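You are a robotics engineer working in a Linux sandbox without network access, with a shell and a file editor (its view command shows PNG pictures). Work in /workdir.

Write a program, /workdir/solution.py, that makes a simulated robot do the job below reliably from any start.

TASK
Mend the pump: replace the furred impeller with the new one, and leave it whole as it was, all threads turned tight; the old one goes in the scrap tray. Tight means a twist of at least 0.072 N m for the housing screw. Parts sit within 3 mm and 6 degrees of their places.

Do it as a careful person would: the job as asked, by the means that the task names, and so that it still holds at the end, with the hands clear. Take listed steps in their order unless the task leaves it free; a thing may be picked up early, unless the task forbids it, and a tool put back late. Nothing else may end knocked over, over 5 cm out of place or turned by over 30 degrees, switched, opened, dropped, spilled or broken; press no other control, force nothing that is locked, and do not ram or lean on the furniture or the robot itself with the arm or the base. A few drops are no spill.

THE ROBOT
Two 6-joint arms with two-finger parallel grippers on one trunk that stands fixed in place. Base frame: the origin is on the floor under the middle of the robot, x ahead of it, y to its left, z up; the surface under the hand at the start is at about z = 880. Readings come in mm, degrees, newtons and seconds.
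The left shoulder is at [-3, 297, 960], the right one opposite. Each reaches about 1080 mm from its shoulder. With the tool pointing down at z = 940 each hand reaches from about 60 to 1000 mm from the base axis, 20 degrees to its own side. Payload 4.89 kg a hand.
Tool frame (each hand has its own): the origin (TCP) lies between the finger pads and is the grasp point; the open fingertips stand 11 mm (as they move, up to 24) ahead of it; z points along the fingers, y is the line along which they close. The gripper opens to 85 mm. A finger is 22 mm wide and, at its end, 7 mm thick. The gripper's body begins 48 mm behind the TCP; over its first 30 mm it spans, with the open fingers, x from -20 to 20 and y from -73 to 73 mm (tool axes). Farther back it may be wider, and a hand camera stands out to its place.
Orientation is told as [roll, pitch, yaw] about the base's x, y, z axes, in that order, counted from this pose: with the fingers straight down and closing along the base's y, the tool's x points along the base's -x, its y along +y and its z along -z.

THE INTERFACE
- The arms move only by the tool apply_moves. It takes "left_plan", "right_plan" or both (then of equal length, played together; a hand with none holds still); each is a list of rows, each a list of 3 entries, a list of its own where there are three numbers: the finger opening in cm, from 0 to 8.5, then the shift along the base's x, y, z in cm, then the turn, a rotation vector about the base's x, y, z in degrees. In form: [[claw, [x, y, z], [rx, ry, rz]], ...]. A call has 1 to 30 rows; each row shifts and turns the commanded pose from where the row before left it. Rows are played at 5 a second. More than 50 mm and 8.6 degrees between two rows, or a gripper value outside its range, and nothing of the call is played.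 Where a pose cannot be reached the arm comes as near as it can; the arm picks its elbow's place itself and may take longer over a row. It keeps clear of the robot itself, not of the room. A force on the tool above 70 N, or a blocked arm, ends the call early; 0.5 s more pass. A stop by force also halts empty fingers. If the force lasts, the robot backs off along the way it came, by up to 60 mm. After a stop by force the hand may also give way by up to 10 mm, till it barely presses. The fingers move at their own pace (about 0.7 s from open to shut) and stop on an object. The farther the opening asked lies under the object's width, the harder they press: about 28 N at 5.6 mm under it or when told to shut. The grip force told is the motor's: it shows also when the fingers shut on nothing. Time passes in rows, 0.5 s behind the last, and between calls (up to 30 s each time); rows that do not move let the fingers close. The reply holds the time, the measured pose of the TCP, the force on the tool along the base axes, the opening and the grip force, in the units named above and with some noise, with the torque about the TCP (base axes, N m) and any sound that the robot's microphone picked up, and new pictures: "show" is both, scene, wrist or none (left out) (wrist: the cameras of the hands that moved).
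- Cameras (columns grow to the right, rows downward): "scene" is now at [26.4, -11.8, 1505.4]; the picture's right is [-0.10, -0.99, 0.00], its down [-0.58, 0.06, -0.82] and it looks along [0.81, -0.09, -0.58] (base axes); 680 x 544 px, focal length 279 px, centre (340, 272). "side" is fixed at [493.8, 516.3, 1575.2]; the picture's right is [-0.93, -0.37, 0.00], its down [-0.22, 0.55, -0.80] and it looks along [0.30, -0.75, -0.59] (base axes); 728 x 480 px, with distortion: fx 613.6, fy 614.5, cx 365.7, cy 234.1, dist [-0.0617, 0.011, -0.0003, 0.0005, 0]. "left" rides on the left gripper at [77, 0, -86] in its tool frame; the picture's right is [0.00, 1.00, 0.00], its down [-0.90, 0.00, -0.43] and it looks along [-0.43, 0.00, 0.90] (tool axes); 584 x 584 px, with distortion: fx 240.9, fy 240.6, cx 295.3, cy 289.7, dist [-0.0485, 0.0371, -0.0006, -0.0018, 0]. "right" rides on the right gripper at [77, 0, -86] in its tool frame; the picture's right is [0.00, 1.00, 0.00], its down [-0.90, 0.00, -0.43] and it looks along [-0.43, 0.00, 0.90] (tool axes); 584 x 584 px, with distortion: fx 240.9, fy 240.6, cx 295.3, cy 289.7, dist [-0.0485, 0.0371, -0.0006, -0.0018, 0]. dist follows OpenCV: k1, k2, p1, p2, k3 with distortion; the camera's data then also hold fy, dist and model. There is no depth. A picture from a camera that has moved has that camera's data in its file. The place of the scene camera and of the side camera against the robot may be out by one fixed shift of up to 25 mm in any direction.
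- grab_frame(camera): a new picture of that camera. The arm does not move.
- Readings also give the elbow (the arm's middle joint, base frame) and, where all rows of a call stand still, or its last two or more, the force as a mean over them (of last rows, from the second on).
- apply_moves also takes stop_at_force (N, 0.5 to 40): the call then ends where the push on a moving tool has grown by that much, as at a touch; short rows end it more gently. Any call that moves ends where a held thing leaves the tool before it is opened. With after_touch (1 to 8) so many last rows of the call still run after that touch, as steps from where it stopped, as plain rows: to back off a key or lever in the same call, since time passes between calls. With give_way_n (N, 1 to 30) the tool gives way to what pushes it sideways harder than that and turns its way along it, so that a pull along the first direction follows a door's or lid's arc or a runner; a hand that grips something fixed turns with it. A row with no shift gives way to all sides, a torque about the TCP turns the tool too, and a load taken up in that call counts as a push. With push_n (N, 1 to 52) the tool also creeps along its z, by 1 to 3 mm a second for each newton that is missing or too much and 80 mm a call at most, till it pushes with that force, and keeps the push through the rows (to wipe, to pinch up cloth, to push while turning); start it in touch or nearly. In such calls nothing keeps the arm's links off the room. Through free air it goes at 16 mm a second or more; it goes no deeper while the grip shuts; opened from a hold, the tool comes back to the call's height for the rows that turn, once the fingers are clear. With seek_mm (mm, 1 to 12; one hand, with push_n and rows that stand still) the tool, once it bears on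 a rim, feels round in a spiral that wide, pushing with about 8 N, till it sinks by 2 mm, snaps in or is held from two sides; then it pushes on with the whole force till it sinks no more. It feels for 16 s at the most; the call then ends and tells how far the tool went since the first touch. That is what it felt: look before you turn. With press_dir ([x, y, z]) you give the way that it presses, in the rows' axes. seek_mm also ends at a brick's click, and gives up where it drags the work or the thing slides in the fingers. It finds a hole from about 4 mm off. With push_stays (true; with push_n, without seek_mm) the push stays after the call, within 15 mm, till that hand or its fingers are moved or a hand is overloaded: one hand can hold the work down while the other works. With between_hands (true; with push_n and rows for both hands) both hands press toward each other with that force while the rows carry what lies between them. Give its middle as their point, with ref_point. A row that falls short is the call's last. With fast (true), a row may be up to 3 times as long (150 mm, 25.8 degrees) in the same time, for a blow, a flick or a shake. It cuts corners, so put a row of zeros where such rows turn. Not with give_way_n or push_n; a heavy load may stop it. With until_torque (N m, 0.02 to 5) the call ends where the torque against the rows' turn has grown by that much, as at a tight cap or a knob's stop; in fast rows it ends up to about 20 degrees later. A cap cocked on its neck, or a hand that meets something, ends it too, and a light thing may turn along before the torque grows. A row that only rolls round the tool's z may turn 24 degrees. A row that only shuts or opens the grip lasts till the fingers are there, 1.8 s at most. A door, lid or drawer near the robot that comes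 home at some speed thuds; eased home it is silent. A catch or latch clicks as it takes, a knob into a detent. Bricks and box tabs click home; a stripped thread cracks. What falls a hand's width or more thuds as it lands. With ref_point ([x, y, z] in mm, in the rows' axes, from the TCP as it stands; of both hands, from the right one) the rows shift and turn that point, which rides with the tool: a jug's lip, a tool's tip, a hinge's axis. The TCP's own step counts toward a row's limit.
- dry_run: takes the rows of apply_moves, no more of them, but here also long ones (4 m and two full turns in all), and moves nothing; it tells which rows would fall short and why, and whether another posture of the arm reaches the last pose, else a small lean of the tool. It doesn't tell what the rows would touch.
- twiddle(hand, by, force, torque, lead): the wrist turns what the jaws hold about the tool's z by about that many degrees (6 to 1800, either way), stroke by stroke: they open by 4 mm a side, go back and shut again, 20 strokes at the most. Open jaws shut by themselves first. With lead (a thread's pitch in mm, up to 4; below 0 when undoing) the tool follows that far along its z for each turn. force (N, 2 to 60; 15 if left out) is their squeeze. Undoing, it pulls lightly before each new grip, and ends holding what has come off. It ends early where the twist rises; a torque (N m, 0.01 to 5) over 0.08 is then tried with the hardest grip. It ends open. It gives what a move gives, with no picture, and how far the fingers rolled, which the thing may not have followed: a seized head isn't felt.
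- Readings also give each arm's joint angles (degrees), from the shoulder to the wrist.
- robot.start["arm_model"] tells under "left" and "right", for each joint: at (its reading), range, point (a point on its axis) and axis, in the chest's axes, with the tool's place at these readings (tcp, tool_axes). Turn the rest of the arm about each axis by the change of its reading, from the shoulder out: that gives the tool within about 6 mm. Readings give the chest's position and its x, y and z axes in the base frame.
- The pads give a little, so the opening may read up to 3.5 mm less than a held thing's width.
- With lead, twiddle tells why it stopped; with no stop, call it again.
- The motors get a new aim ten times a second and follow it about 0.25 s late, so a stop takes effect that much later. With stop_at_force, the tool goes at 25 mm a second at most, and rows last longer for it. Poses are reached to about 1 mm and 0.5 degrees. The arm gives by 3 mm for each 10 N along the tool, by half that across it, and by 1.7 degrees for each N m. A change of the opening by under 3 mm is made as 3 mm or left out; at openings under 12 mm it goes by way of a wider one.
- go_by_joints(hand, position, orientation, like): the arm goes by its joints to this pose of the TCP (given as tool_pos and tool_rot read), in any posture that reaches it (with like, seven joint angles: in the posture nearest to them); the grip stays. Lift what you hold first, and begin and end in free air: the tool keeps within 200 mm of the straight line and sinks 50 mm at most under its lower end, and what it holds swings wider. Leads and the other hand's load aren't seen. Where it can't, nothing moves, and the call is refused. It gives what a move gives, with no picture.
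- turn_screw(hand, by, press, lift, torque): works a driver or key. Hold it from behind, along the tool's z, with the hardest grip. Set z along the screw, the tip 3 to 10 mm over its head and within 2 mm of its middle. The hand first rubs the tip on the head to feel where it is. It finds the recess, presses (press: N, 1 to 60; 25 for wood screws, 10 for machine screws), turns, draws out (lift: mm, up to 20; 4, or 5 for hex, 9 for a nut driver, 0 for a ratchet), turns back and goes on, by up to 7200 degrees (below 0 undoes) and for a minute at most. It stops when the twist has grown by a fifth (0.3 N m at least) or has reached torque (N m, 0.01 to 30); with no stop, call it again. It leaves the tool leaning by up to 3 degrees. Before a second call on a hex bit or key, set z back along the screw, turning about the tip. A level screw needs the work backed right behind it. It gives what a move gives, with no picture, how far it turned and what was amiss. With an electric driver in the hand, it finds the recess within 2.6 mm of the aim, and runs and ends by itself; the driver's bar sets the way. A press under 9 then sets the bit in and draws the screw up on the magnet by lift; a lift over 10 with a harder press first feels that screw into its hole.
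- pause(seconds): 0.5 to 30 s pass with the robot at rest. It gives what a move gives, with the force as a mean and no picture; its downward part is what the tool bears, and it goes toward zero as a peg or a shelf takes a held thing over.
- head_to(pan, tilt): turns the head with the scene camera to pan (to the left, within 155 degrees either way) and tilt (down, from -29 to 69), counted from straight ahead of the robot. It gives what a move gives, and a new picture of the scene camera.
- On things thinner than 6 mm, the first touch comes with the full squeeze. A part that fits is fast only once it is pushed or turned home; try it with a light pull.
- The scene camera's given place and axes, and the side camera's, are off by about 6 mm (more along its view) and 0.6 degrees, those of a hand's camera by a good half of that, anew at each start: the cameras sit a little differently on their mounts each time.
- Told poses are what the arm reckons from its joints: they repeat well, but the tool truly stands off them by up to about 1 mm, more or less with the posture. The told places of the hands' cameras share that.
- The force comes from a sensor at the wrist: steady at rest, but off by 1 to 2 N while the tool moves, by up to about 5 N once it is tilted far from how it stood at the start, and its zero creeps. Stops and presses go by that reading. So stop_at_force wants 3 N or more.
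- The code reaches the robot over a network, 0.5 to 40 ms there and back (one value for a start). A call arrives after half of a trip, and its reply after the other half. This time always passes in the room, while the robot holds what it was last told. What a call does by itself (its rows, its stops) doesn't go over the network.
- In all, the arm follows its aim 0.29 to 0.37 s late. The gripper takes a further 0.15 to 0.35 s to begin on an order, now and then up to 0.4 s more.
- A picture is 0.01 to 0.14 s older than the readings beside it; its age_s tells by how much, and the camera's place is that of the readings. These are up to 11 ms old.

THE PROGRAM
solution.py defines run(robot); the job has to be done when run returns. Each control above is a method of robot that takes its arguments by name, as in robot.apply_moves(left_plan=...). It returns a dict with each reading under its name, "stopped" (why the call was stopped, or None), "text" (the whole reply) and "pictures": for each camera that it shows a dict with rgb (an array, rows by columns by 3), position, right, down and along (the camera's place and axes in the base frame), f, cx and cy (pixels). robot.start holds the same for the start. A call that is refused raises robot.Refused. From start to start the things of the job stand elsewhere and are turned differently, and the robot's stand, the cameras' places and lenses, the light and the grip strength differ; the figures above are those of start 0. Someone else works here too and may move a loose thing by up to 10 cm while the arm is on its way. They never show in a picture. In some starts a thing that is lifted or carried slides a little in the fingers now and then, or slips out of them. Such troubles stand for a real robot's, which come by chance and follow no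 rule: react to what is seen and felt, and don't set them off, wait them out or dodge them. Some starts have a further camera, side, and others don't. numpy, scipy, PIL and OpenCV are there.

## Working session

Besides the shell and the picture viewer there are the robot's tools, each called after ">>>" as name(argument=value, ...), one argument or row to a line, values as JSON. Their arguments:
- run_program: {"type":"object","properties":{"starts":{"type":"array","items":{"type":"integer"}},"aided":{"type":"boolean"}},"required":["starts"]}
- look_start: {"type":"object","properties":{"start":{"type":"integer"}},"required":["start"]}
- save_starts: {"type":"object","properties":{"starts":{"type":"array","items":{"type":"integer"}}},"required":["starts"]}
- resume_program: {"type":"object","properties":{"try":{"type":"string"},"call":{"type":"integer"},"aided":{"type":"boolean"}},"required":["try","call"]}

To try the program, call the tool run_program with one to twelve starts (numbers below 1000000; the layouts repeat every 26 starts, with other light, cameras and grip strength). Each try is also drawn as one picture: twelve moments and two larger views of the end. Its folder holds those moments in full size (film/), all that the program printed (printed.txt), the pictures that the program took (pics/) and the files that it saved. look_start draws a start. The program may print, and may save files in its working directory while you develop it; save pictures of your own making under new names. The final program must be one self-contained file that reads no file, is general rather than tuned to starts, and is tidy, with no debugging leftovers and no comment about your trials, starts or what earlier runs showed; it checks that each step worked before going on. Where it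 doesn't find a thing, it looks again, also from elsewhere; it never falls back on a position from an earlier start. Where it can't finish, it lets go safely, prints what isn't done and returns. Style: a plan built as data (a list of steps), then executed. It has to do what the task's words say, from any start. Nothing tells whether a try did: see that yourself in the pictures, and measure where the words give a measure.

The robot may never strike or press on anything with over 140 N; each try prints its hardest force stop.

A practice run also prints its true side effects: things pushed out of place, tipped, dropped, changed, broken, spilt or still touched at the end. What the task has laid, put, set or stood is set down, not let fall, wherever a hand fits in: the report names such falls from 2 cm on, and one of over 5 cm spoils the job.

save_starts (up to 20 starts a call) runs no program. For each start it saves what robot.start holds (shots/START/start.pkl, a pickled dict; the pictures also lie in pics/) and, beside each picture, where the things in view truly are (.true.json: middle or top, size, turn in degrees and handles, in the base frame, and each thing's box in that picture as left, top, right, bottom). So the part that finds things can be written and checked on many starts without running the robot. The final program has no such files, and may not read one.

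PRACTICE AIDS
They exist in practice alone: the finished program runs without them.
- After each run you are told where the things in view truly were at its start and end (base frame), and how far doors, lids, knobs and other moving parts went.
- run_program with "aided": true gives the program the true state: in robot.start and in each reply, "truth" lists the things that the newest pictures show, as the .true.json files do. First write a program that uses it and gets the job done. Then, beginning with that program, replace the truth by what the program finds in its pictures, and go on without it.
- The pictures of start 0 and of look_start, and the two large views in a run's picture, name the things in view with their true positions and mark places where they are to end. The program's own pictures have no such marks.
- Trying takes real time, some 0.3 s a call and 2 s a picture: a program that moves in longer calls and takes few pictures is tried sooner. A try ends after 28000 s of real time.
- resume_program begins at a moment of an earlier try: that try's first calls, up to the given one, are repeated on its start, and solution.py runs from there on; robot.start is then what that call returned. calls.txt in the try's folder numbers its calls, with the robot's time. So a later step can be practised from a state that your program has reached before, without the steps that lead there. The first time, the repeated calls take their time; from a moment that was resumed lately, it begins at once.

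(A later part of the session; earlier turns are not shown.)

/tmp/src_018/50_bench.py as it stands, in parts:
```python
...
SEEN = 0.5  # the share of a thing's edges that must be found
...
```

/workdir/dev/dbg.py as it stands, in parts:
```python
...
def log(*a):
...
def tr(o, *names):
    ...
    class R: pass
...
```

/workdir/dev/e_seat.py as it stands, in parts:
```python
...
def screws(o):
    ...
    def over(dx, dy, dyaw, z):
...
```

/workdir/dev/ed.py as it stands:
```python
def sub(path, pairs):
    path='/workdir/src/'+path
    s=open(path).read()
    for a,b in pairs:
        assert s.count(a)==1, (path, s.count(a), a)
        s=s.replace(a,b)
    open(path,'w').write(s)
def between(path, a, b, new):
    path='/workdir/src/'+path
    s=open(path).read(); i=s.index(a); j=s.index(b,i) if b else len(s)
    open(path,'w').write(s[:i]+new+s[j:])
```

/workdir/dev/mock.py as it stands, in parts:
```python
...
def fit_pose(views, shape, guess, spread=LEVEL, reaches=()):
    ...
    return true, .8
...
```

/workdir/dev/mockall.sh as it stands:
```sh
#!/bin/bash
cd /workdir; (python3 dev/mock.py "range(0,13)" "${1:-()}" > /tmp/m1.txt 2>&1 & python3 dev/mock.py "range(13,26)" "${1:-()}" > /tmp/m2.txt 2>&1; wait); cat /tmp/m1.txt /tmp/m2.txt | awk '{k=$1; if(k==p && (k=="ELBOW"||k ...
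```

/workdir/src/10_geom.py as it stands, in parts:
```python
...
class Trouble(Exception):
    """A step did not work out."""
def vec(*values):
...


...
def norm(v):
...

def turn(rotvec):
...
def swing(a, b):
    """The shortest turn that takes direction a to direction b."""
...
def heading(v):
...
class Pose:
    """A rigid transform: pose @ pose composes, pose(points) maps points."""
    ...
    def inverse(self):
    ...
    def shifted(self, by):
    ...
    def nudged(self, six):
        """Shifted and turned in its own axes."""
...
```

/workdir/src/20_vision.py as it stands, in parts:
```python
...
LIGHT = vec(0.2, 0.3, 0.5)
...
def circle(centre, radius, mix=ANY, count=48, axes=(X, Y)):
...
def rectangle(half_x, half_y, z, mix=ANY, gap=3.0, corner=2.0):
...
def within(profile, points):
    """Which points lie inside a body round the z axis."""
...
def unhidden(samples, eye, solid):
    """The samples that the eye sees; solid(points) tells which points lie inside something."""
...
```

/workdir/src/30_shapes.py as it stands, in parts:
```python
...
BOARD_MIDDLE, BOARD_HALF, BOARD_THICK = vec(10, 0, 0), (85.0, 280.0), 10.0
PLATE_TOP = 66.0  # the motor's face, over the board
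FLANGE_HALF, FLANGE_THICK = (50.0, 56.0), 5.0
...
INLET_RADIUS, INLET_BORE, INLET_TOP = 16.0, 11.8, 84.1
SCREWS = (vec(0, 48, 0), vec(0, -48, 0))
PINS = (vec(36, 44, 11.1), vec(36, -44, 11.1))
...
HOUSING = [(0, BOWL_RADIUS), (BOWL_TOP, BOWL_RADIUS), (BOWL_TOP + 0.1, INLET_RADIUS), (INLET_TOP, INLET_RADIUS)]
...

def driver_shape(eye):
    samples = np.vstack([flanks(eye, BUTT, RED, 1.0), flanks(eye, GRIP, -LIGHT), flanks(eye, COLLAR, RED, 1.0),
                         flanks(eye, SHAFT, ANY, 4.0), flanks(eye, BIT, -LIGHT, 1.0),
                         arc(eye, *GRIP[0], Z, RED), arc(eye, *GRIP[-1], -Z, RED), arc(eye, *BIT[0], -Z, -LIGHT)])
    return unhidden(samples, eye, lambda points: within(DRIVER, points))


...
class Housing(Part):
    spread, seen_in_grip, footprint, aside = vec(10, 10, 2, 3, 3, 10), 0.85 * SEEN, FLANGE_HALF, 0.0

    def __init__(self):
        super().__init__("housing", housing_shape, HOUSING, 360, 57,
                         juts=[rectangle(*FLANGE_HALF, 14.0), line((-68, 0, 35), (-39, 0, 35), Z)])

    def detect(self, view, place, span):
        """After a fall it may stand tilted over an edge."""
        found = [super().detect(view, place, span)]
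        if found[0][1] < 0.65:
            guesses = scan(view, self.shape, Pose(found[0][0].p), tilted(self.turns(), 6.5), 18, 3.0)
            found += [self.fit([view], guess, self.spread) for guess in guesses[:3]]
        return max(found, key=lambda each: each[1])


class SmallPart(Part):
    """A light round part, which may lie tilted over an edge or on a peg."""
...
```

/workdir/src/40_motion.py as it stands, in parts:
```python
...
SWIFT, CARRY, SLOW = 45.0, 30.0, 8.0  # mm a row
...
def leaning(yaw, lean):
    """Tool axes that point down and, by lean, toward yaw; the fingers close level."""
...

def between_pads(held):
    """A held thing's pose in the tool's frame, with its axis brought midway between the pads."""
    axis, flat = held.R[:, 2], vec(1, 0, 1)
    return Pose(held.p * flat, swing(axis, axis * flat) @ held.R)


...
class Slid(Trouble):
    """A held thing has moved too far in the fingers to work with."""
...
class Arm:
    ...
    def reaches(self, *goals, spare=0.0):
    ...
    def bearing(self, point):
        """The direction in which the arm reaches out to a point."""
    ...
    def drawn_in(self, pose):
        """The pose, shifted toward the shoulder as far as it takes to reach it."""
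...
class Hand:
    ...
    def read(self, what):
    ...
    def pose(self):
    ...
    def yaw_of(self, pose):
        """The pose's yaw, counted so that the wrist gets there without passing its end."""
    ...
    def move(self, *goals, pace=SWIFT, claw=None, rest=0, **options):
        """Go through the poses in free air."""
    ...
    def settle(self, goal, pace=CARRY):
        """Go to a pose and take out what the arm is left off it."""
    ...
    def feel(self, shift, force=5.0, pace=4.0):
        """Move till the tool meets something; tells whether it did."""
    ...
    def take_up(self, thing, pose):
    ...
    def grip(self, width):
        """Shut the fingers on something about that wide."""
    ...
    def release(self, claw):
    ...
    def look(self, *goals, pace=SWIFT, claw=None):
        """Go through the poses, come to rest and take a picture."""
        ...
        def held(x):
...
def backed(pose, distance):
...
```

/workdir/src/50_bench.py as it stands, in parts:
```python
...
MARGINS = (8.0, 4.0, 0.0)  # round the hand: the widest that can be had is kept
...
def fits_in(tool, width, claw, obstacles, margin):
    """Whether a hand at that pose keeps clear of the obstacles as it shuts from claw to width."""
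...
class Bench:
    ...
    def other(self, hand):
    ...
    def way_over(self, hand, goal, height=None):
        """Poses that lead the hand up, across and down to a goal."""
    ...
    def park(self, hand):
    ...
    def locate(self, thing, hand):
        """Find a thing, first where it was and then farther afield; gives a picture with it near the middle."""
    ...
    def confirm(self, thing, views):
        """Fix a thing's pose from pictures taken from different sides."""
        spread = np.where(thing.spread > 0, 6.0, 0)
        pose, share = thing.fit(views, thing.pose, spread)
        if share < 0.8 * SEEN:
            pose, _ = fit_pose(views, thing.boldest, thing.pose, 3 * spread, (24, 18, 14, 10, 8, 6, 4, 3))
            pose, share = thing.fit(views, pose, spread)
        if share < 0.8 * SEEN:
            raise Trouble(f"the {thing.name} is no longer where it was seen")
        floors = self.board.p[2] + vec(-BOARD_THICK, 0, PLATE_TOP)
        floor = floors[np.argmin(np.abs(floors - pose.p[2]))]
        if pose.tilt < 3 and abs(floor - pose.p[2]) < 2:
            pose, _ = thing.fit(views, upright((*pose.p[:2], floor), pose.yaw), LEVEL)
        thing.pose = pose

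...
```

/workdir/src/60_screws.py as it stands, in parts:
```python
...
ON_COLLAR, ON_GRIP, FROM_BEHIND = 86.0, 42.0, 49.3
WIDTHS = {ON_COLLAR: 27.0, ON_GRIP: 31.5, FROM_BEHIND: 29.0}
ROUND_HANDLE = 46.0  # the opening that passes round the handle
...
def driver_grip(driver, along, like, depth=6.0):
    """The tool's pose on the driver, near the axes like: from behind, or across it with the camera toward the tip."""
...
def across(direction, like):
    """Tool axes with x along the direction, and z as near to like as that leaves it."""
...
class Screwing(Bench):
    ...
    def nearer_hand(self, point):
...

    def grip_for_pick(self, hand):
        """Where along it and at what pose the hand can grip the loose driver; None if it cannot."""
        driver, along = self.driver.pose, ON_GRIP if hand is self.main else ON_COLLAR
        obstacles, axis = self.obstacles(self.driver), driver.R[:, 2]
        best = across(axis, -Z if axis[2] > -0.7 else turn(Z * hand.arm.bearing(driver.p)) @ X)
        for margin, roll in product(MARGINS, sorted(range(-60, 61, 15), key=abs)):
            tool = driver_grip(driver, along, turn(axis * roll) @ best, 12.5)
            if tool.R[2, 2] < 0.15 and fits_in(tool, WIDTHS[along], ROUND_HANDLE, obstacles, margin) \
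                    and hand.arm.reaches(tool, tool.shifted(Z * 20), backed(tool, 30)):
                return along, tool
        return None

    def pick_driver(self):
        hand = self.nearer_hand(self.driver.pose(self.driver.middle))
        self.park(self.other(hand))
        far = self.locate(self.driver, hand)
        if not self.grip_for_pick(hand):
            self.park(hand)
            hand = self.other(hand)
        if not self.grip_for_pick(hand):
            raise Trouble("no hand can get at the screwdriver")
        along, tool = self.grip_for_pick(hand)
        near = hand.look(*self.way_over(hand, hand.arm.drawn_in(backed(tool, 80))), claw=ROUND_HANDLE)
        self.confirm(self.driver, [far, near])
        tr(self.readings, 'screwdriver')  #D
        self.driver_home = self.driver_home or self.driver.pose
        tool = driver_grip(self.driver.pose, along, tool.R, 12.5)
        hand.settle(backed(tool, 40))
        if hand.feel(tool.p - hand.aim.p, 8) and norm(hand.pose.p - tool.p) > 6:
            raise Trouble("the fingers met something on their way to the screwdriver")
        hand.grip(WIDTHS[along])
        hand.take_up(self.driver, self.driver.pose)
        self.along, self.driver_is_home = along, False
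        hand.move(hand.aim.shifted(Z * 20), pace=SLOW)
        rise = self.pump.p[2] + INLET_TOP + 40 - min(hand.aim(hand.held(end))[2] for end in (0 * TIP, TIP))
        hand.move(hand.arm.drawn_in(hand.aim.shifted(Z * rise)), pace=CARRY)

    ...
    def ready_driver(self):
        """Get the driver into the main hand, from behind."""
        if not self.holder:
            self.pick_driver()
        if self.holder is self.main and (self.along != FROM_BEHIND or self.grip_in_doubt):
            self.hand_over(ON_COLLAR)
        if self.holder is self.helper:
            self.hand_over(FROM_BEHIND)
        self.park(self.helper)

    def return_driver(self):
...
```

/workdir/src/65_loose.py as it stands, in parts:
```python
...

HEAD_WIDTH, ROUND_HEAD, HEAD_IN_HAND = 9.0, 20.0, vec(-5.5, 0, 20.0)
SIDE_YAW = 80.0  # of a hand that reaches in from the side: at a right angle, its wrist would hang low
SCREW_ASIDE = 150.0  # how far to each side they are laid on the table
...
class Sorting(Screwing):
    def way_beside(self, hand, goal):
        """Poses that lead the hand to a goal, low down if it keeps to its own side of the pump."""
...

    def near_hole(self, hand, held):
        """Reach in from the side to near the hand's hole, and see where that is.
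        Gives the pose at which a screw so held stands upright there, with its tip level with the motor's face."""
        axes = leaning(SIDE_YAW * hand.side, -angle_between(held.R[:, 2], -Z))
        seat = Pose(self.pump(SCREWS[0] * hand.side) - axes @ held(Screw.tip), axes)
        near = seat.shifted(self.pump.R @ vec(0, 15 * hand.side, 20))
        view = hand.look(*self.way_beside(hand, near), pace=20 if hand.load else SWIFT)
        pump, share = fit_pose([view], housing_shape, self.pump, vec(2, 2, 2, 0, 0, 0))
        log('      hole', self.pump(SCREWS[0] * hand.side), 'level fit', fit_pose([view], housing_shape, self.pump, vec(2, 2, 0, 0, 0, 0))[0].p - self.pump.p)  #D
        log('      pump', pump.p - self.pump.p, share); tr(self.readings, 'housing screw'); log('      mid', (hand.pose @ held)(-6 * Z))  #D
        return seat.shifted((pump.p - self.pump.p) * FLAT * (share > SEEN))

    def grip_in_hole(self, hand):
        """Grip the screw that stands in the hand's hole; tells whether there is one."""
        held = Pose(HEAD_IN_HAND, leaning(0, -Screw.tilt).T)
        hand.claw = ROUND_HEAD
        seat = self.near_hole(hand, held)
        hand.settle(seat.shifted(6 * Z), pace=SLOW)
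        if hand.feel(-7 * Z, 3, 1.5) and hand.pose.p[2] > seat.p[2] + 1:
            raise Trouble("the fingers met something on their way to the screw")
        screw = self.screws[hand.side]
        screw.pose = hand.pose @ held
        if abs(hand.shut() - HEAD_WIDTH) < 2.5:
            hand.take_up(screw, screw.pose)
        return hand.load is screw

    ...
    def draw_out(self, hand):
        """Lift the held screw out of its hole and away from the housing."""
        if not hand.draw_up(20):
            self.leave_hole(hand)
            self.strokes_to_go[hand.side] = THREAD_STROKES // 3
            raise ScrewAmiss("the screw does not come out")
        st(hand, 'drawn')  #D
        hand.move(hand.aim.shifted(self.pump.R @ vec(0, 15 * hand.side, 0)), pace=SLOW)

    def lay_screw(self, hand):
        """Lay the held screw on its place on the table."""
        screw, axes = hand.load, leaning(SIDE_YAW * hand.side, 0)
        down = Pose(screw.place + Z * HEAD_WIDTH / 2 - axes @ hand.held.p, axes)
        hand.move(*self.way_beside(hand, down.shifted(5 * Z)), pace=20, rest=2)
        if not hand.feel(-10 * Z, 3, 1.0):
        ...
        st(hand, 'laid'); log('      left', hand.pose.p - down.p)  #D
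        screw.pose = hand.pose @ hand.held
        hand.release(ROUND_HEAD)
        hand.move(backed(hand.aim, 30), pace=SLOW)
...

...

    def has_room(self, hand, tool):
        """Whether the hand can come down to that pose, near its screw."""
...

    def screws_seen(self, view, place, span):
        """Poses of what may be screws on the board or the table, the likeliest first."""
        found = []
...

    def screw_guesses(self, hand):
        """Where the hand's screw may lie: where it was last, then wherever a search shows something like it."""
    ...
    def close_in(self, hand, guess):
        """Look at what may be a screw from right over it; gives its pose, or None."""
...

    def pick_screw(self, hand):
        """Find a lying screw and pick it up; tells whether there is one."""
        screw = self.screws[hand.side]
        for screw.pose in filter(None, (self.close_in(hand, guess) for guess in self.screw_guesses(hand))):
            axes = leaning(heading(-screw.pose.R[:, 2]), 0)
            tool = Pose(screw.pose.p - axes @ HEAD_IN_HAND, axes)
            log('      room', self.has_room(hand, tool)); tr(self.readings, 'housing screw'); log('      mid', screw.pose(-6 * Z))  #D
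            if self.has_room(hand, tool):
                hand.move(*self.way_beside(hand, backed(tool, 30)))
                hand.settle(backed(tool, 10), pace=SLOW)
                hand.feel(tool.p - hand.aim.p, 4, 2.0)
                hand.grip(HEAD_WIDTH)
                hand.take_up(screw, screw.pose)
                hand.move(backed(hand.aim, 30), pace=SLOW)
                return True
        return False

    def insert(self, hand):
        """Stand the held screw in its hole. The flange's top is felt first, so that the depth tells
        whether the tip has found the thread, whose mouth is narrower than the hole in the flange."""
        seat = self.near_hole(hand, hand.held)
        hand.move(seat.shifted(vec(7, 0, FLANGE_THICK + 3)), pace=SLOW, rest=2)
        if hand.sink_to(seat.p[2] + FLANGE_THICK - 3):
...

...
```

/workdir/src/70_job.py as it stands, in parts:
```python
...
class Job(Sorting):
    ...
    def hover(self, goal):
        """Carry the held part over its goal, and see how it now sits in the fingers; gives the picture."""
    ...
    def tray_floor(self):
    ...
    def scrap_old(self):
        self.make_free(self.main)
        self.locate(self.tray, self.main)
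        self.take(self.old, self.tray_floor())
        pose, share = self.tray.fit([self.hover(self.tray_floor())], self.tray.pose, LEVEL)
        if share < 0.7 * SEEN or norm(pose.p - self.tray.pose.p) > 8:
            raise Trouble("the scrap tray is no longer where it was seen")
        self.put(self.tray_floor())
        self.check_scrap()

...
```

```bash
cd /workdir && ls runs | awk -F_ '{print $1}' | sort | uniq -c | tail -18 | tr '\n' ';'; echo; for r in 040 047 048 049 050 051 052; do echo "#### $r"; for d in runs/${r}_start*; do echo "$(basename $d): $(grep -v '^$' $d/printed.txt | cut -c1-110 | tr '\n' '|' | cut -c1-420)"; done; done 2>/dev/null | grep -v ': Done: the pump has its new impeller and both screws are tight.|$'
```

```text
     12 036;     12 037;     10 038;     12 039;     12 040;      1 041;      1 042;      1 043;     12 044;      1 045;     12 046;     12 047;      1 048;      1 049;      1 050;      1 051;     12 052;     12 053;
#### 040
040_start200: [ WARN:0@898.059] global loadsave.cpp:1063 imwrite_ Unsupported depth image for selected encoder is fallbacked|Done: the pump has its new impeller and both screws are tight.|
040_start201: [ WARN:0@949.362] global loadsave.cpp:1063 imwrite_ Unsupported depth image for selected encoder is fallbacked|Trying to take off the strainer: the strainer has slipped out of the right hand.|Trying to put the furred impeller in the scrap tray: the furred impeller does not go down to its place.|Trying to put the furred impeller in the scrap tray: the furred impeller cannot be set down as it is held.|Done: the pump ha
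040_start202: Trying to undo the second screw: the screwdriver does not sit straight in the hand.|[ WARN:0@1194.361] global loadsave.cpp:1063 imwrite_ Unsupported depth image for selected encoder is fallbacke|Done: the pump has its new impeller and both screws are tight.|
040_start203: [ WARN:0@970.578] global loadsave.cpp:1063 imwrite_ Unsupported depth image for selected encoder is fallbacked|Trying to put the furred impeller in the scrap tray: the furred impeller cannot be set down as it is held.|Done: the pump has its new impeller and both screws are tight.|
040_start204: [ WARN:0@880.618] global loadsave.cpp:1063 imwrite_ Unsupported depth image for selected encoder is fallbacked|Done: the pump has its new impeller and both screws are tight.|
040_start205: Trying to undo the first screw: the screwdriver has slipped out of the right hand.|[ WARN:0@1021.802] global loadsave.cpp:1063 imwrite_ Unsupported depth image for selected encoder is fallbacke|Done: the pump has its new impeller and both screws are tight.|
040_start206: [ WARN:0@919.823] global loadsave.cpp:1063 imwrite_ Unsupported depth image for selected encoder is fallbacked|Done: the pump has its new impeller and both screws are tight.|
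040_start207: [ WARN:0@930.110] global loadsave.cpp:1063 imwrite_ Unsupported depth image for selected encoder is fallbacked|Done: the pump has its new impeller and both screws are tight.|
040_start208: [ WARN:0@918.522] global loadsave.cpp:1063 imwrite_ Unsupported depth image for selected encoder is fallbacked|Done: the pump has its new impeller and both screws are tight.|
040_start209: [ WARN:0@904.252] global loadsave.cpp:1063 imwrite_ Unsupported depth image for selected encoder is fallbacked|Trying to tighten the second screw: the screwdriver's tip has not met the screw.|Trying to tighten the second screw: the screwdriver's tip has not met the screw.|Trying to tighten the second screw: the screwdriver's tip has not met the screw.|Trying to tighten the second screw: the screwdriver's tip has not 
040_start210: Trying to calibrate the helper's camera: the left camera does not see the pump on its board.|Trying to calibrate the helper's camera: the left camera does not see the pump on its board.|Trying to calibrate the helper's camera: the left camera does not see the pump on its board.|Trying to calibrate the helper's camera: the left camera does not see the pump on its board.|Trying to calibrate the helper's camera: the lef
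040_start211: [ WARN:0@896.682] global loadsave.cpp:1063 imwrite_ Unsupported depth image for selected encoder is fallbacked|Trying to fit the strainer: the strainer is no longer where it was seen.|Trying to fit the housing: the housing has slipped out of the left hand.|Trying to fit the housing: the housing is not to be found.|Trying to fit the housing: the housing is not to be found.|Trying to fit the housing: the housing is not
#### 047
047_start212: [ WARN:0@919.649] global loadsave.cpp:1063 imwrite_ Unsupported depth image for selected encoder is fallbacked|Done: the pump has its new impeller and both screws are tight.|
047_start213: [ WARN:0@900.930] global loadsave.cpp:1063 imwrite_ Unsupported depth image for selected encoder is fallbacked|Trying to tighten the second screw: the screwdriver's tip has not met the screw.|Trying to tighten the second screw: the screwdriver's tip has not met the screw.|Trying to tighten the second screw: the screwdriver's tip has not met the screw.|Trying to tighten the second screw: the screwdriver's tip has not 
047_start214: Trying to undo the first screw: the screwdriver has slipped out of the right hand.|[ WARN:0@984.130] global loadsave.cpp:1063 imwrite_ Unsupported depth image for selected encoder is fallbacked|Done: the pump has its new impeller and both screws are tight.|
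047_start215: [ WARN:0@912.174] global loadsave.cpp:1063 imwrite_ Unsupported depth image for selected encoder is fallbacked|Done: the pump has its new impeller and both screws are tight.|
047_start216: [ WARN:0@915.380] global loadsave.cpp:1063 imwrite_ Unsupported depth image for selected encoder is fallbacked|Trying to fit the new impeller: the new impeller does not sit right.|Trying to tighten the first screw: the screwdriver's tip has not met the screw.|Trying to tighten the first screw: the screwdriver's tip has not met the screw.|Trying to tighten the first screw: the screwdriver's tip has not met the screw.|
047_start217: [ WARN:0@948.237] global loadsave.cpp:1063 imwrite_ Unsupported depth image for selected encoder is fallbacked|Done: the pump has its new impeller and both screws are tight.|
047_start218: [ WARN:0@913.705] global loadsave.cpp:1063 imwrite_ Unsupported depth image for selected encoder is fallbacked|Done: the pump has its new impeller and both screws are tight.|
047_start219: [ WARN:0@931.129] global loadsave.cpp:1063 imwrite_ Unsupported depth image for selected encoder is fallbacked|Done: the pump has its new impeller and both screws are tight.|
047_start220: [ WARN:0@926.975] global loadsave.cpp:1063 imwrite_ Unsupported depth image for selected encoder is fallbacked|Trying to take off the housing: the housing has slipped out of the right hand.|Trying to tighten the first screw: the screwdriver's tip has not met the screw.|Trying to tighten the second screw: the screwdriver's tip has not met the screw.|Trying to fetch the second screw: the screwdriver has slipped out of 
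047_start221: Trying to undo the first screw: the screwdriver has slid too far in the grip.|[ WARN:0@1122.608] global loadsave.cpp:1063 imwrite_ Unsupported depth image for selected encoder is fallbacke|Done: the pump has its new impeller and both screws are tight.|
047_start222: [ WARN:0@909.665] global loadsave.cpp:1063 imwrite_ Unsupported depth image for selected encoder is fallbacked|Done: the pump has its new impeller and both screws are tight.|
047_start223: [ WARN:0@1015.982] global loadsave.cpp:1063 imwrite_ Unsupported depth image for selected encoder is fallbacke|Done: the pump has its new impeller and both screws are tight.|
#### 048
048_start200: [ WARN:0@624.623] global loadsave.cpp:1063 imwrite_ Unsupported depth image for selected encoder is fallbacked|
#### 049
049_start200: 
#### 050
050_start200: 
#### 051
051_start200: 
#### 052
052_start338: [ WARN:0@1011.916] global loadsave.cpp:1063 imwrite_ Unsupported depth image for selected encoder is fallbacke|Trying to fit the housing: the housing has slipped out of the right hand.|Done: the pump has its new impeller and both screws are tight.|
052_start339: [ WARN:0@908.787] global loadsave.cpp:1063 imwrite_ Unsupported depth image for selected encoder is fallbacked|Done: the pump has its new impeller and both screws are tight.|
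052_start340: [ WARN:0@1005.123] global loadsave.cpp:1063 imwrite_ Unsupported depth image for selected encoder is fallbacke|Trying to put in the right screw: the screw has slipped out of the right hand.|Done: the pump has its new impeller and both screws are tight.|
052_start341: [ WARN:0@922.749] global loadsave.cpp:1063 imwrite_ Unsupported depth image for selected encoder is fallbacked|Done: the pump has its new impeller and both screws are tight.|
052_start342: [ WARN:0@1036.880] global loadsave.cpp:1063 imwrite_ Unsupported depth image for selected encoder is fallbacke|Done: the pump has its new impeller and both screws are tight.|
052_start347: [ WARN:0@988.990] global loadsave.cpp:1063 imwrite_ Unsupported depth image for selected encoder is fallbacked|Done: the pump has its new impeller and both screws are tight.|
052_start349: [ WARN:0@977.313] global loadsave.cpp:1063 imwrite_ Unsupported depth image for selected encoder is fallbacked|Done: the pump has its new impeller and both screws are tight.|
052_start352: [ WARN:0@935.867] global loadsave.cpp:1063 imwrite_ Unsupported depth image for selected encoder is fallbacked|Done: the pump has its new impeller and both screws are tight.|
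052_start353: [ WARN:0@982.963] global loadsave.cpp:1063 imwrite_ Unsupported depth image for selected encoder is fallbacked|Done: the pump has its new impeller and both screws are tight.|
052_start355: [ WARN:0@983.101] global loadsave.cpp:1063 imwrite_ Unsupported depth image for selected encoder is fallbacked|Trying to fit the strainer: the strainer is no longer where it was seen.|Done: the pump has its new impeller and both screws are tight.|
052_start360: [ WARN:0@903.929] global loadsave.cpp:1063 imwrite_ Unsupported depth image for selected encoder is fallbacked|Done: the pump has its new impeller and both screws are tight.|
```

```bash
cd /workdir && cp -r src src_bak053 && cat > /tmp/e1.py <<'EOF'
import sys; sys.path.insert(0,'dev')
from ed import *
sub('30_shapes.py',[
('''PLATE_TOP = 66.0''','''CRADLE_HALF, CRADLE_TOP = (59.0, 68.0), 12.0
PLATE_TOP = 66.0'''),
('''def driver_shape(eye):
''','''def outlet_shape(eye):
    """The housing's outlet and its holes for the pins, which tell its front from its back."""
    samples = np.vstack([circle(OUTLET, OUTLET_RADIUS, count=30, axes=(Y, Z))]
                        + [circle((*pin[:2], FLANGE_THICK), 2.6, -LIGHT, 12) for pin in PINS])
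    return unhidden(samples, eye, lambda points: within(HOUSING, points))


def driver_shape(eye):
'''),
('''SCREWS = (vec(0, 48, 0)''','''OUTLET, OUTLET_RADIUS = vec(-68, 0, 23.5), 11.0
SCREWS = (vec(0, 48, 0)'''),
('0.85 * SEEN, FLANGE_HALF, 0.0','0.85 * SEEN, (45.0, 56.0), 0.0'),
('''        return max(found, key=lambda each: each[1])


class SmallPart''','''        pose, share = max(found, key=lambda each: each[1])
        both_ways = [pose.nudged(vec(0, 0, 0, 0, 0, angle)) for angle in (0, 180)]
        shares = [fit_pose([view], outlet_shape, each, vec(0.3, 0.3, 0.3, 0, 0, 0), (1.5,))[1] for each in both_ways]
        return both_ways[np.argmax(shares)], share


class SmallPart'''),
])
sub('50_bench.py',[('abs(floor - pose.p[2]) < 2:','abs(floor - pose.p[2]) < 4:')])
between('60_screws.py','    def grip_for_pick(self, hand):','        near = hand.look(*self.way_over(hand, hand.arm.drawn_in(backed(tool, 80)))','''    def usual_grip(self, hand):
        """Where a hand must hold the driver across for it to pass into the main hand from behind."""
        return ON_GRIP if hand is self.main else ON_COLLAR

    def grip_for_pick(self, nearer):
        """With which hand, where along it and at what pose the loose driver can be gripped."""
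        driver, obstacles = self.driver.pose, self.obstacles(self.driver)
        axis, hands = driver.R[:, 2], (nearer, self.other(nearer))
        for hand, like in (*zip(hands, hands), *zip(hands, hands[::-1])):
            along = self.usual_grip(like)
            best = across(axis, -Z if axis[2] > -0.7 else turn(Z * hand.arm.bearing(driver.p)) @ X)
            for margin, roll in product(MARGINS, sorted(range(-60, 61, 15), key=abs)):
                tool = driver_grip(driver, along, turn(axis * roll) @ best, 12.5)
                if tool.R[2, 2] < 0.15 and fits_in(tool, WIDTHS[along], ROUND_HANDLE, obstacles, margin) \\
                        and hand.arm.reaches(tool, tool.shifted(Z * 20), backed(tool, 30)):
                    return hand, along, tool
        raise Trouble("no hand can get at the screwdriver")

    def pick_driver(self):
        hand = self.nearer_hand(self.driver.pose(self.driver.middle))
        self.park(self.other(hand))
        far = self.locate(self.driver, hand)
        hand, along, tool = self.grip_for_pick(hand)
        self.park(self.other(hand))
''')
sub('60_screws.py',[('''        if not self.holder:
            self.pick_driver()
        if self.holder is self.main and''','''        if not self.holder:
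            self.pick_driver()
        if self.along == self.usual_grip(self.other(self.holder)):
            self.return_driver()
            self.pick_driver()
        if self.holder is self.main and''')])
sub('70_job.py',[('''            raise Trouble("the scrap tray is no longer where it was seen")
''','''            self.locate(self.tray, self.main)
            self.hover(self.tray_floor())
''')])
sub('65_loose.py',[
('''SIDE_YAW = 80.0''','''# Grips on a lying screw: the hand's turn against it, where the head lies in the hand, and the width.
# Only the first serves to put it in; the others serve to shift it to where that one has room.
SCREW_GRIPS = ((0, HEAD_IN_HAND, HEAD_WIDTH), (180, vec(5.5, 0, 20), HEAD_WIDTH),
               *((-90 * way, vec(x, 6 * way, 20), SCREW_LENGTH) for x in (0, 8, -8) for way in (1, -1)))
SIDE_YAW = 80.0'''),
('''HEAD_WIDTH, ROUND_HEAD, HEAD_IN_HAND = 9.0, 20.0, vec(-5.5, 0, 20.0)
''','''HEAD_WIDTH, SCREW_LENGTH, ROUND_HEAD = 9.0, 16.0, 20.0
HEAD_IN_HAND = vec(-5.5, 0, 20)
'''),
('''    def near_hole(self, hand, held):''','''    def off_pump(self, hand, tool):
        """A pose of the hand over its hole, drawn back and tipped to hold the screw over the open board."""
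        return Pose(tool.p + self.pump.R @ vec(-45, 50 * hand.side, 0), turn(tool.R[:, 1] * -20) @ tool.R)

    def near_hole(self, hand, held):'''),
('''        near = seat.shifted(self.pump.R @ vec(0, 15 * hand.side, 20))
''','''        over = seat.shifted(Z * 20)
        near = self.off_pump(hand, over) if hand.load else over.shifted(self.pump.R @ Y * 15 * hand.side)
'''),
('''        hand.move(hand.aim.shifted(self.pump.R @ vec(0, 15 * hand.side, 0)), pace=SLOW)
''','''        if norm((hand.pose(hand.held.p) - self.pump(SCREWS[0] * hand.side))[:2]) < 15:
            hand.move(self.off_pump(hand, hand.aim), pace=20)
'''),
('''        screw, axes = hand.load, leaning(SIDE_YAW * hand.side, 0)
        down =''','''        screw, crosswise = hand.load, abs(hand.held.R[1, 2]) > 0.5
        axes, claw = leaning(0 if crosswise else SIDE_YAW * hand.side, 0), hand.opening + ROUND_HEAD - HEAD_WIDTH
        down ='''),
('''        screw.pose = hand.pose @ hand.held
        hand.release(ROUND_HEAD)''','''        screw.pose = hand.pose @ hand.held
        hand.release(claw)'''),
])
between('65_loose.py','    def has_room(self, hand, tool):','    def screws_seen','''    def has_room(self, hand, tool, width=HEAD_WIDTH):
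        """Whether the hand can come down to that pose, near its screw."""
        ledges = [rectangle(*BOARD_HALF, -4.0)[:, :3] + BOARD_MIDDLE, rectangle(*CRADLE_HALF, CRADLE_TOP - 4)[:, :3]]
        obstacles = np.vstack([self.obstacles(self.screws[hand.side]), self.board(np.vstack(ledges))])
        claw = width + ROUND_HEAD - HEAD_WIDTH
        return all(fits_in(backed(tool, rise), width, claw, obstacles, 2.0) for rise in (0, 30, 60)) \\
            and abs(hand.yaw_of(tool) - hand.arm.bearing(tool.p)) < 130 and hand.arm.reaches(tool, backed(tool, 30))

''')
between('65_loose.py','    def pick_screw(self, hand):','    def insert(','''    def pick_screw(self, hand):
        """Find a lying screw and pick it up; tells whether there is one."""
        screw = self.screws[hand.side]
        for screw.pose in filter(None, (self.close_in(hand, guess) for guess in self.screw_guesses(hand))):
            tr(self.readings, 'housing screw'); log('      mid', screw.pose(-6 * Z))  #D
            for yaw, head, width in SCREW_GRIPS:
                axes = leaning(heading(-screw.pose.R[:, 2]) + yaw, 0)
                tool = Pose(screw.pose.p - axes @ head, axes)
                log('      room', yaw, head, self.has_room(hand, tool, width))  #D
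                if self.has_room(hand, tool, width):
                    hand.move(*self.way_beside(hand, backed(tool, 30)), claw=width + ROUND_HEAD - HEAD_WIDTH)
                    hand.settle(backed(tool, 10), pace=SLOW)
                    hand.feel(tool.p - hand.aim.p, 4, 2.0)
                    hand.grip(width)
                    hand.load, hand.held = screw, hand.pose.inverse() @ screw.pose
                    hand.move(backed(hand.aim, 30), pace=SLOW)
                    if yaw:
                        raise Slid("the screw must be laid down and gripped anew")
                    return True
        return False

''')
EOF
python3 /tmp/e1.py && sed -n 1,160p dev/mock.py
```

```text
"""Kinematic stand-in for the robot: checks logic and reach only."""
import sys, os, json, glob, pickle, builtins
os.makedirs('/tmp/mock', exist_ok=True); os.chdir('/tmp/mock')
for _f in sorted(glob.glob('/workdir/src/*.py')) + ['/workdir/dev/dbg.py']: exec(compile(open(_f).read(), _f, 'exec'))
def save(*a): pass
cv2.imwrite = lambda *a: None
def solid(profile): return np.vstack([circle(z * Z, np.interp(z, *np.array(profile).T), count=36)[:, :3] for z in np.r_[np.arange(0, profile[-1][0], 5), np.array(profile)[:, 0]]])
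HULL = dict(housing=np.vstack([solid(HOUSING), rectangle(50, 56, 5)[:, :3]] + [circle((x, 0, 35), 14, axes=(Y, Z), count=16)[:, :3] for x in (-68, -55, -42)]), strainer=solid(STRAINER), old=solid(IMPELLER), new=solid(IMPELLER),
            tray=rectangle(*TRAY_HALF, TRAY_TOP)[:, :3], driver=solid(DRIVER), motor=np.vstack([rectangle(50, 56, z)[:, :3] for z in (0, -15, -30)]),
            card=np.vstack([line((158 + z * .35, -140, z), (158 + z * .35, 300, z), X, gap=15)[:, :3] for z in range(0, 260, 15)]))
class Refused(Exception): pass
class Mock:
    Refused = Refused
    def __init__(self, s, events=()):
        d = pickle.load(open(f'/workdir/shots/{s}/start.pkl', 'rb')); self.start = d; self.t = 0; self.calls = 0; self.pics = 0
        T = {}
        for f in glob.glob(f'/workdir/shots/{s}/pics/*.true.json'):
            for t in json.load(open(f))['things']: T[t['name']] = t
        h = T['pump housing']['centre']; self.board = upright((h[0] + 9, h[1], 890))
        self.pump = self.board.shifted(Z * 66)
        c = T.get('cross screwdriver', dict(centre=self.board((60, -175, 15)), yaw=-90)); yaw = c['yaw']
        drv = Pose((0, 0, 0), turn(Z * (yaw + 90)) @ turn(X * 93.2)); drv.p = vec(*c['centre'][:2], 907) - drv.R[:, 2] * vec(102, 102, 0)
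        n = T.get('new impeller', dict(centre=self.board((-30, -140, 13)), tilt=0, foot_top_z=[890]))
        new = Pose((*n['centre'][:2], n['foot_top_z'][0]))
        if n['tilt'] > 5: R = turn(Y * -n['tilt']); new = Pose(vec(*n['centre']) - R @ Z * 13.5, R)
        tr_ = T.get('drainpump scrap') or T.get('scrap tray')
        tray = upright((*(tr_.get('top') or tr_['centre'])[:2], 890), tr_['yaw']) if tr_ else self.board @ upright((10, 180, 0), 90)
        self.th = dict(housing=self.pump, strainer=self.pump, old=self.pump, new=new, tray=tray, driver=drv)
        self.th['s0'], self.th['s1'] = (Pose(self.pump(p + Z * 12)) for p in SCREWS)
        self.screw = [6.8, 6.8]; self.over = [0, 0]
        chest = Pose(d['chest position'], np.array(d['chest axes'], float).T)
        self.arm = {n: Arm(d['arm_model'][n], chest) for n in ('left', 'right')}
        self.cmd = {n: gripper(d, n)[0] for n in self.arm}; self.op = {n: 85. for n in self.arm}
        self.q = {n: self.arm[n].at for n in self.arm}; self.hold = {n: None for n in self.arm}
        self.events = list(events); self.F = 0; self.Tq = 0; self.push = 0
    def reply(self, stopped=None, show=()):
        self.calls += 1
        r = dict(t=round(self.t, 1), stopped=stopped, text='', pictures={})
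        for n, c in self.cmd.items():
            c = c.shifted(Z * self.push) if self.hold[n] else c
            r[n + '_tool_pos'] = list(np.round(c.p, 1)); r[n + '_tool_rot'] = list(Rotation.from_matrix(c.R @ DOWN.T).as_euler('xyz', degrees=True))
            r[n + '_opening'] = self.op[n]; r[n + '_wrist_force'] = [0, 0, self.push * 3]; r[n + '_wrist_torque'] = list(-c.R[:, 2] * self.Tq); r[n + '_grip_force'] = 0
            r[n + '_joint angles'] = list(np.round(self.q[n], 1))
            if n in show:
                self.pics += 1
                cam = c @ CAMERA
                r['pictures'][n] = dict(rgb=np.full((584, 584, 3), 120, np.uint8), position=cam.p, right=cam.R[:, 0], down=cam.R[:, 1], along=cam.R[:, 2], f=240, cx=292, cy=292)
        return r
    def head_to(self, pan, tilt):
        r = self.reply(); r['pictures']['scene'] = self.start['pictures']['scene']; return r
    def grab_frame(self, camera): return self.reply()
    def pause(self, seconds): self.t += seconds; return self.reply()
    def support(self, name, p):
        if name == 'driver': return 907
        if name in ('s0', 's1'): return 968 if min(norm((p - self.pump(q))[:2]) for q in SCREWS) < 1.5 else 975 if norm((p - self.pump.p)[:2]) < 56 else 894.5 if p[0] > self.board.p[0] - 75 else 884.5
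        if norm((p - self.pump.p)[:2]) < 30: return 956
        if norm((p - self.th['tray'].p)[:2]) < 30: return 894
        return 890 if p[0] > self.board.p[0] - 75 else 880
    def clearance(self, n, tool):
        held = [h[0] for h in self.hold.values() if h]
        def warn(what):
            if (what, n) != self.last or self.t > self.last_t + 3: builtins.print('   CLOSE', n, what, round(self.t), np.round(tool.p - self.pump.p))
            self.last, self.last_t = (what, n), self.t
        pts = {k: self.th[k](HULL[k]) for k in self.th if k not in held and k in HULL}
        pts['motor'] = self.pump(HULL['motor']); pts['card'] = self.board(HULL['card'])
        for k, p in pts.items():
            local = tool.inverse()(p); local = local[(np.abs(local[:, :2]).max(axis=1) > 20) | (local[:, 2] < -30)] if k != 'motor' else local
            if k in ('old', 'strainer', 'new') and norm(self.th[k].p - self.th['housing'].p) < 20: continue
            if k == 'driver' and abs(tool.inverse()(self.th[k](Z * 60))[1]) < 4: continue
            if not fits_in(Pose(), self.op[n], self.op[n], local, 2.0): warn(k)
        if self.hold[n] and self.hold[n][0] == 'driver':
            d = tool @ self.hold[n][1]
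            for k, p in pts.items():
                q = d.inverse()(p); r = np.interp(q[:, 2], *np.array(DRIVER).T, -99, -99)
                if (np.hypot(q[:, 0], q[:, 1]) < r + 4.5).any() and not (k in ('housing', 'motor') and min(norm((self.pump.inverse()(d(TIP)) - s)[:2]) for s in SCREWS) < 4): warn('driver-' + k)
        o = 'left' if n == 'right' else 'right'
        mine = tool(np.vstack([rectangle(37, 57, z, gap=12)[:, :3] for z in range(-50, -250, -20)] + [CAMERA.p + 26 * v for v in np.vstack([np.eye(3), -np.eye(3)])]))
        if not fits_in(self.cmd[o], self.op[o], self.op[o], mine, 3.0): warn('other hand')
    last, last_t = None, 0
    def apply_moves(self, left_plan=None, right_plan=None, show=None, stop_at_force=None, until_torque=None, ref_point=None, push_n=None, seek_mm=None, press_dir=None):
        n, plan = ('left', left_plan) if left_plan else ('right', right_plan); assert 1 <= len(plan) <= 30
        json.dumps([plan, ref_point]); stopped = None
        ref = self.cmd[n].R.T @ np.array(ref_point) if ref_point else np.zeros(3)
        c = self.cmd[n]
        for claw, sh, by in plan:
            sh = np.array(sh) * 10; new = c.turned(turn(by), c(ref)).shifted(sh); roll = np.array(by) @ c.R[:, 2]
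            pure = norm(np.array(by) - roll * c.R[:, 2]) < 0.3 and norm(sh) < .01
            if norm(new.p - c.p) > 50 or norm(by) > (24 if pure else 8.6): raise AssertionError(('row too long', sh, by))
            c = new
        for claw, sh, by in plan:
            sh = np.array(sh) * 10; c = self.cmd[n]; new = c.turned(turn(by), c(ref)).shifted(sh)
            self.t += max(0.2, norm(sh) / 25 if stop_at_force else 0)
            q = self.arm[n].solve(new)
            if q is None: builtins.print('   UNREACHABLE', n, np.round(new.p), round(self.t)); stopped = 'fell short'; break
            if abs(q[6]) > 172 or abs(q[6] - self.q[n][6]) > 60: builtins.print('   WRIST', n, q[6], self.q[n][6], round(self.t))
            if q[3] < 9: builtins.print('   ELBOW', n, q[3], round(self.t))
            self.q[n] = q; self.cmd[n] = new; self.push = 0
            if not self.hold[n] and stop_at_force:
                b = new.inverse()(self.th['driver'].p)
                if norm(b[:2]) < 5 and b[2] < -49.3: self.cmd[n] = new = backed(new, -49.3 - b[2]); stopped = 'palm'
            for t in (0.5, 1.0): self.clearance(n, Pose(c.p + t * (new.p - c.p), turn(np.array(by) * t) @ c.R))
            if self.hold[n]:
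                name, rel = self.hold[n]; pose = new @ rel
                if name == 'driver' and abs(pose.R[2, 2]) > .9:
                    for k, s in enumerate(SCREWS):
                        tip = self.pump.inverse()(pose(TIP)) - s
                        if norm(tip[:2]) < 2 and tip[2] < self.screw[k] + 1:
                            self.push = max(0, self.screw[k] - tip[2]); roll = np.array(by) @ new.R[:, 2]
                            v = self.screw[k] - roll / 280 * .6
                            if v < 6.8: self.over[k] += roll
                            self.Tq = self.over[k] * .0065; self.screw[k] = min(12.0, max(6.8, v))
                            if stop_at_force or until_torque and self.Tq > until_torque: stopped = 'touch'
                    if not self.push: self.Tq = 0
                elif name in ('s0', 's1') and not stop_at_force: self.push = max(0, self.support(name, pose.p) - pose.p[2])
                elif pose.p[2] < self.support(name, pose.p) - .01 and sh[2] < 0:
                    self.cmd[n] = new = new.shifted(Z * (self.support(name, pose.p) - pose.p[2])); stopped = 'touch'
                if name == 'housing' and sh[2] > 0 and min(self.screw) < 11.8 and pose.p[2] < 965: stopped = 'stuck'; self.cmd[n] = new = c
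                self.th[name] = new @ rel
                if claw > 1: self.hold[n] = None
                if self.events and self.events[0][0] == name and self.th[name].p[2] > self.events[0][1]:
                    self.events.pop(0); self.hold[n] = None; p = self.th[name]; builtins.print('   (slips)', name)
                    self.th[name] = upright((*p.p[:2], self.support(name, p.p)), p.yaw) if name != 'driver' else Pose((650, p.p[1] + 50, 897), turn(Z * 20) @ turn(X * 93.2))
            elif claw == 0:
                for name in ('s0', 's1'):
                    if norm(new(HEAD_IN_HAND) - self.th[name].p) < 3: self.hold[n] = (name, new.inverse() @ self.th[name]); self.op[n] = 8.7
                for name, w, z in (('housing', 32, (60, 90)), ('strainer', 16, (35, 52)), ('old', 16, (14, 29)), ('new', 16, (14, 29)), ('driver', 30, (10, 100))):
                    pts = self.th[name].inverse()(new(np.outer(np.arange(0, 22, 2), Z)))
                    if ((np.hypot(*pts.T[:2]) < 5) & (pts[:, 2] > z[0]) & (pts[:, 2] < z[1])).any():
                        self.hold[n] = (name, new.inverse() @ self.th[name]); self.op[n] = w; break
            if not self.hold[n]: self.op[n] = claw * 10
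            if stopped: break
        self.t += .5
        return self.reply(stopped, (n,) if show else ())
KEY = {'housing': 'housing', 'strainer': 'strainer', 'furred impeller': 'old', 'new impeller': 'new', 'scrap tray': 'tray', 'screwdriver': 'driver'}
def fit_pose(views, shape, guess, spread=LEVEL, reaches=()):
    for v in views: v.past_grippers(shape, guess)((v.pose.inverse() @ guess).inverse().p)
    true = {board_shape: M.board, housing_shape: M.th['housing'], driver_shape: M.th['driver'], plate_shape: M.pump, bare_plate_shape: M.pump}[shape]
    return true, .8
def scan(view, shape, *a): return [M.board]
def fit(terms, spread, reaches=()):
    for v, shape, seen in terms: shape(seen(np.zeros(len(spread))).inverse().p)
    return np.zeros(len(spread)), [.8] * len(terms)
def tfit(self, views, guess, spread):
    p = M.th[KEY[self.name]]
    return (p, .8) if norm(p.p - guess.p) < 8 and views[-1].inside(views[-1].pixels(p.p)) else (guess, .1)
def tdetect(self, view, place, span):
    p = M.th[KEY[self.name]]
    return (p, .8) if np.abs(p.p - place)[:2].max() < span and view.inside(view.pixels(p.p)) else (Pose(place), .1)
Thing.fit, Thing.detect, Driver.detect, Housing.detect = tfit, tdetect, tdetect, tdetect
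def _sight(view, floor, span):
    for k in ('s0', 's1'):
        p = M.th[k]
        if np.abs(p.p - floor)[:2].max() < span and abs(p.p[2] - 4.5 - floor[2]) < 3 and view.inside(view.pixels(p.p)): yield p, .8
Screw.sightings = staticmethod(_sight)
def rough_mount(views): return np.zeros(6)
if __name__ == '__main__':
    events = eval(sys.argv[2]) if len(sys.argv) > 2 else ()
    for s in eval(sys.argv[1]):
        M = Mock(s, events); builtins.print('start', s); run(M)
        builtins.print('   t', round(M.t), 'calls', M.calls, 'pics', M.pics, M.screw, {k: np.round(v.p).tolist() for k, v in M.th.items()})
```

```bash
cd /workdir && cat > /tmp/e2.py <<'EOF'
import sys; sys.path.insert(0,'dev')
from ed import *
sub('65_loose.py',[('(-90 * way, vec(x, 6 * way, 20)','(90 * way, vec(x, 6 * way, 20)'),
('hand.load, hand.held = screw, hand.pose.inverse() @ screw.pose','hand.take_up(screw, screw.pose)')])
sub('40_motion.py',[('''def between_pads(held):
    """A held thing's pose in the tool's frame, with its axis brought midway between the pads."""
    axis, flat = held.R[:, 2], vec(1, 0, 1)
    return Pose(held.p * flat, swing(axis, axis * flat) @ held.R)
''','''def by_its_ends(held):
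    return abs(held.R[1, 2]) > 0.7


def between_pads(held):
    """A held thing's pose in the tool's frame, with its axis brought midway between the pads."""
    axis, flat = held.R[:, 2], vec(1, 0, 1)
    return held if by_its_ends(held) else Pose(held.p * flat, swing(axis, axis * flat) @ held.R)
''')])
sub('65_loose.py',[('''        screw, crosswise = hand.load, abs(hand.held.R[1, 2]) > 0.5
        axes, claw = leaning(0 if crosswise else SIDE_YAW * hand.side, 0), hand.opening + ROUND_HEAD - HEAD_WIDTH
''','''        screw, axes = hand.load, leaning(0 if by_its_ends(hand.held) else SIDE_YAW * hand.side, 0)
'''),('''        hand.release(claw)''','''        hand.release(hand.opening + ROOM)'''),
('''HEAD_WIDTH, SCREW_LENGTH, ROUND_HEAD = 9.0, 16.0, 20.0
''','''HEAD_WIDTH, SCREW_LENGTH = 9.0, 16.0
ROOM = 11.0  # by which the fingers open wider than a screw
'''),
('''        claw = width + ROUND_HEAD - HEAD_WIDTH
''',''),('fits_in(backed(tool, rise), width, claw,','fits_in(backed(tool, rise), width, width + ROOM,'),
('claw=width + ROUND_HEAD - HEAD_WIDTH','claw=width + ROOM'),
])
s=open('src/65_loose.py').read().replace('ROUND_HEAD','HEAD_WIDTH + ROOM'); open('src/65_loose.py','w').write(s)
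EOF
python3 /tmp/e2.py && grep -n "ROOM" src/6*.py | cut -c1-150 && time dev/mockall.sh
```

```text
src/65_loose.py:6:ROOM = 11.0  # by which the fingers open wider than a screw
src/65_loose.py:43:        hand.claw = HEAD_WIDTH + ROOM
src/65_loose.py:55:        hand.release(HEAD_WIDTH + ROOM)
src/65_loose.py:77:        hand.release(hand.opening + ROOM)
src/65_loose.py:96:        return all(fits_in(backed(tool, rise), width, width + ROOM, obstacles, 2.0) for rise in (0, 30, 60)) \
src/65_loose.py:125:                view = hand.look(*self.way_over(hand, tool), claw=HEAD_WIDTH + ROOM)
src/65_loose.py:139:                    hand.move(*self.way_beside(hand, backed(tool, 30)), claw=width + ROOM)
start 0
   CLOSE right new 338 [-114. -145.  -48.]
   t 956 calls 498 pics 106 [np.float64(6.877141236059987), np.float64(6.877142311525506)] {'housing
start 1
   CLOSE right new 294 [-114. -145.  -51.]
   t 874 calls 451 pics 98 [np.float64(6.8771408282438165), np.float64(6.877489917456231)] {'housing
start 2
   t 957 calls 498 pics 106 [np.float64(6.877352038461942), np.float64(6.8771415416417545)] {'housin
start 3
   t 869 calls 450 pics 98 [np.float64(6.877142626713456), np.float64(6.877142382345368)] {'housing'
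start 4
   t 954 calls 498 pics 106 [np.float64(6.877565636822893), np.float64(6.877183340121929)] {'housing
start 5
   CLOSE right new 296 [-114. -145.  -48.]
   t 875 calls 451 pics 98 [np.float64(6.877141515090599), np.float64(6.877455625746146)] {'housing'
start 6
   CLOSE right new 337 [-114. -145.  -48.]
   t 956 calls 498 pics 106 [np.float64(6.877344867064248), np.float64(6.877141952679497)] {'housing
start 7
   t 869 calls 450 pics 98 [np.float64(6.877142581964729), np.float64(6.877142272622108)] {'housing'
start 8
   t 955 calls 498 pics 106 [np.float64(6.877348350414667), np.float64(6.877142662465018)] {'housing
start 9
   t 957 calls 498 pics 106 [np.float64(6.877697464521538), np.float64(6.877137508172004)] {'housing
start 10
   CLOSE right new 295 [-114. -145.  -51.]
   t 875 calls 451 pics 98 [np.float64(6.877142485385909), np.float64(6.877512176745784)] {'housing'
start 11
   CLOSE right new 286 [  60. -116.  -42.]
   t 953 calls 498 pics 106 [np.float64(6.877564970749915), np.float64(6.877181246010347)] {'housing
start 12
   CLOSE right new 337 [-114. -145.  -48.]
   t 956 calls 498 pics 106 [np.float64(6.877137265533775), np.float64(6.877141981080501)] {'housing
start 13
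   t 956 calls 498 pics 106 [np.float64(6.877694424375206), np.float64(6.87713675087524)] {'housing'
start 14
   t 873 calls 451 pics 98 [np.float64(6.877141067205499), np.float64(6.877489872448724)] {'housing'
start 15
   t 954 calls 497 pics 106 [np.float64(6.8776965779818005), np.float64(6.877135697738399)] {'housin
start 16
   CLOSE right new 296 [-114. -145.  -48.]
   t 874 calls 451 pics 98 [np.float64(6.877142446151907), np.float64(6.877561995289643)] {'housing'
start 17
   t 956 calls 498 pics 106 [np.float64(6.877130642705612), np.float64(6.877142518262011)] {'housing
start 18
   t 871 calls 450 pics 98 [np.float64(6.877142635744131), np.float64(6.87765146281023)] {'housing':
start 19
   t 954 calls 497 pics 106 [np.float64(6.877692900698491), np.float64(6.877137506496076)] {'housing
start 20
   CLOSE right new 336 [-114. -145.  -51.]
   t 956 calls 497 pics 106 [np.float64(6.877695275721805), np.float64(6.877136420160414)] {'housing
start 21
   t 956 calls 498 pics 106 [np.float64(6.877695355280223), np.float64(6.877133333975368)] {'housing
start 22
   t 869 calls 450 pics 98 [np.float64(6.877142165381385), np.float64(6.877142239679777)] {'housing'
start 23
   t 955 calls 498 pics 106 [np.float64(6.877351432248942), np.float64(6.87714190387944)] {'housing'
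start 24
   CLOSE right new 336 [-114. -145.  -48.]
   t 954 calls 498 pics 106 [np.float64(6.877567242360995), np.float64(6.877181842120218)] {'housing
start 25
   t 869 calls 449 pics 98 [np.float64(6.877140795373555), np.float64(6.877142328885561)] {'housing'
real	7m15.062s
user	14m4.323s
sys	0m0.875s
```

```bash
cd /workdir && grep STEP runs/052_start339/log.txt; ls runs/052_start339 | grep step_ | tr '\n' ' '; head -3 runs/052_start339/calls.txt; ls runs/04[89]*/ runs/05[01]*/ | head -30; ls /tmp/*.py | head -20
```

```text
STEP find the pump t 0.0
STEP calibrate the helper's camera t 3.3
STEP calibrate the main hand's camera t 18.0
STEP note the places t 33.3
STEP undo the left screw t 33.3
STEP undo the right screw t 204.4
STEP take out the left screw t 296.8
STEP take out the right screw t 362.1
STEP take off the housing t 392.3
STEP take off the strainer t 438.0
STEP put the furred impeller in the scrap tray t 475.0
STEP fit the new impeller t 509.0
STEP fit the strainer t 555.3
STEP fit the housing t 597.3
STEP put in the left screw t 664.2
STEP put in the right screw t 760.0
STEP tighten the left screw t 828.9
STEP tighten the right screw t 995.5
STEP put the screwdriver back t 1110.7
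STEP clear the hands t 1145.0
step_0.txt step_1110.txt step_1145.txt step_18.txt step_204.txt step_296.txt step_3.txt step_33.txt step_362.txt step_392.txt step_438.txt step_475.txt step_509.txt step_555.txt step_597.txt step_664.txt step_760.txt step_828.txt step_995.txt 1 1.1 s apply_moves
2 3.3 s apply_moves
3 4.4 s head_to
runs/048_start200/:
calls.txt
film
film.png
free3.png
free5.png
log.txt
pics
printed.txt
solution.py
v001.pkl
v002.pkl
v003.pkl
v004.pkl
v005.pkl
v006.pkl
v007.pkl
v008.pkl
v009.pkl
v010.pkl
v011.pkl
v012.pkl
v013.pkl
v014.pkl
v015.pkl
v016.pkl
v017.pkl
v018.pkl
v019.pkl
v020.pkl
/tmp/e.py
/tmp/e1.py
/tmp/e2.py
/tmp/exp.py
/tmp/lst.py
/tmp/mock_038.py
/tmp/mock_040.py
/tmp/mock_044.py
/tmp/r.py
/tmp/t.py
/tmp/t2.py
```

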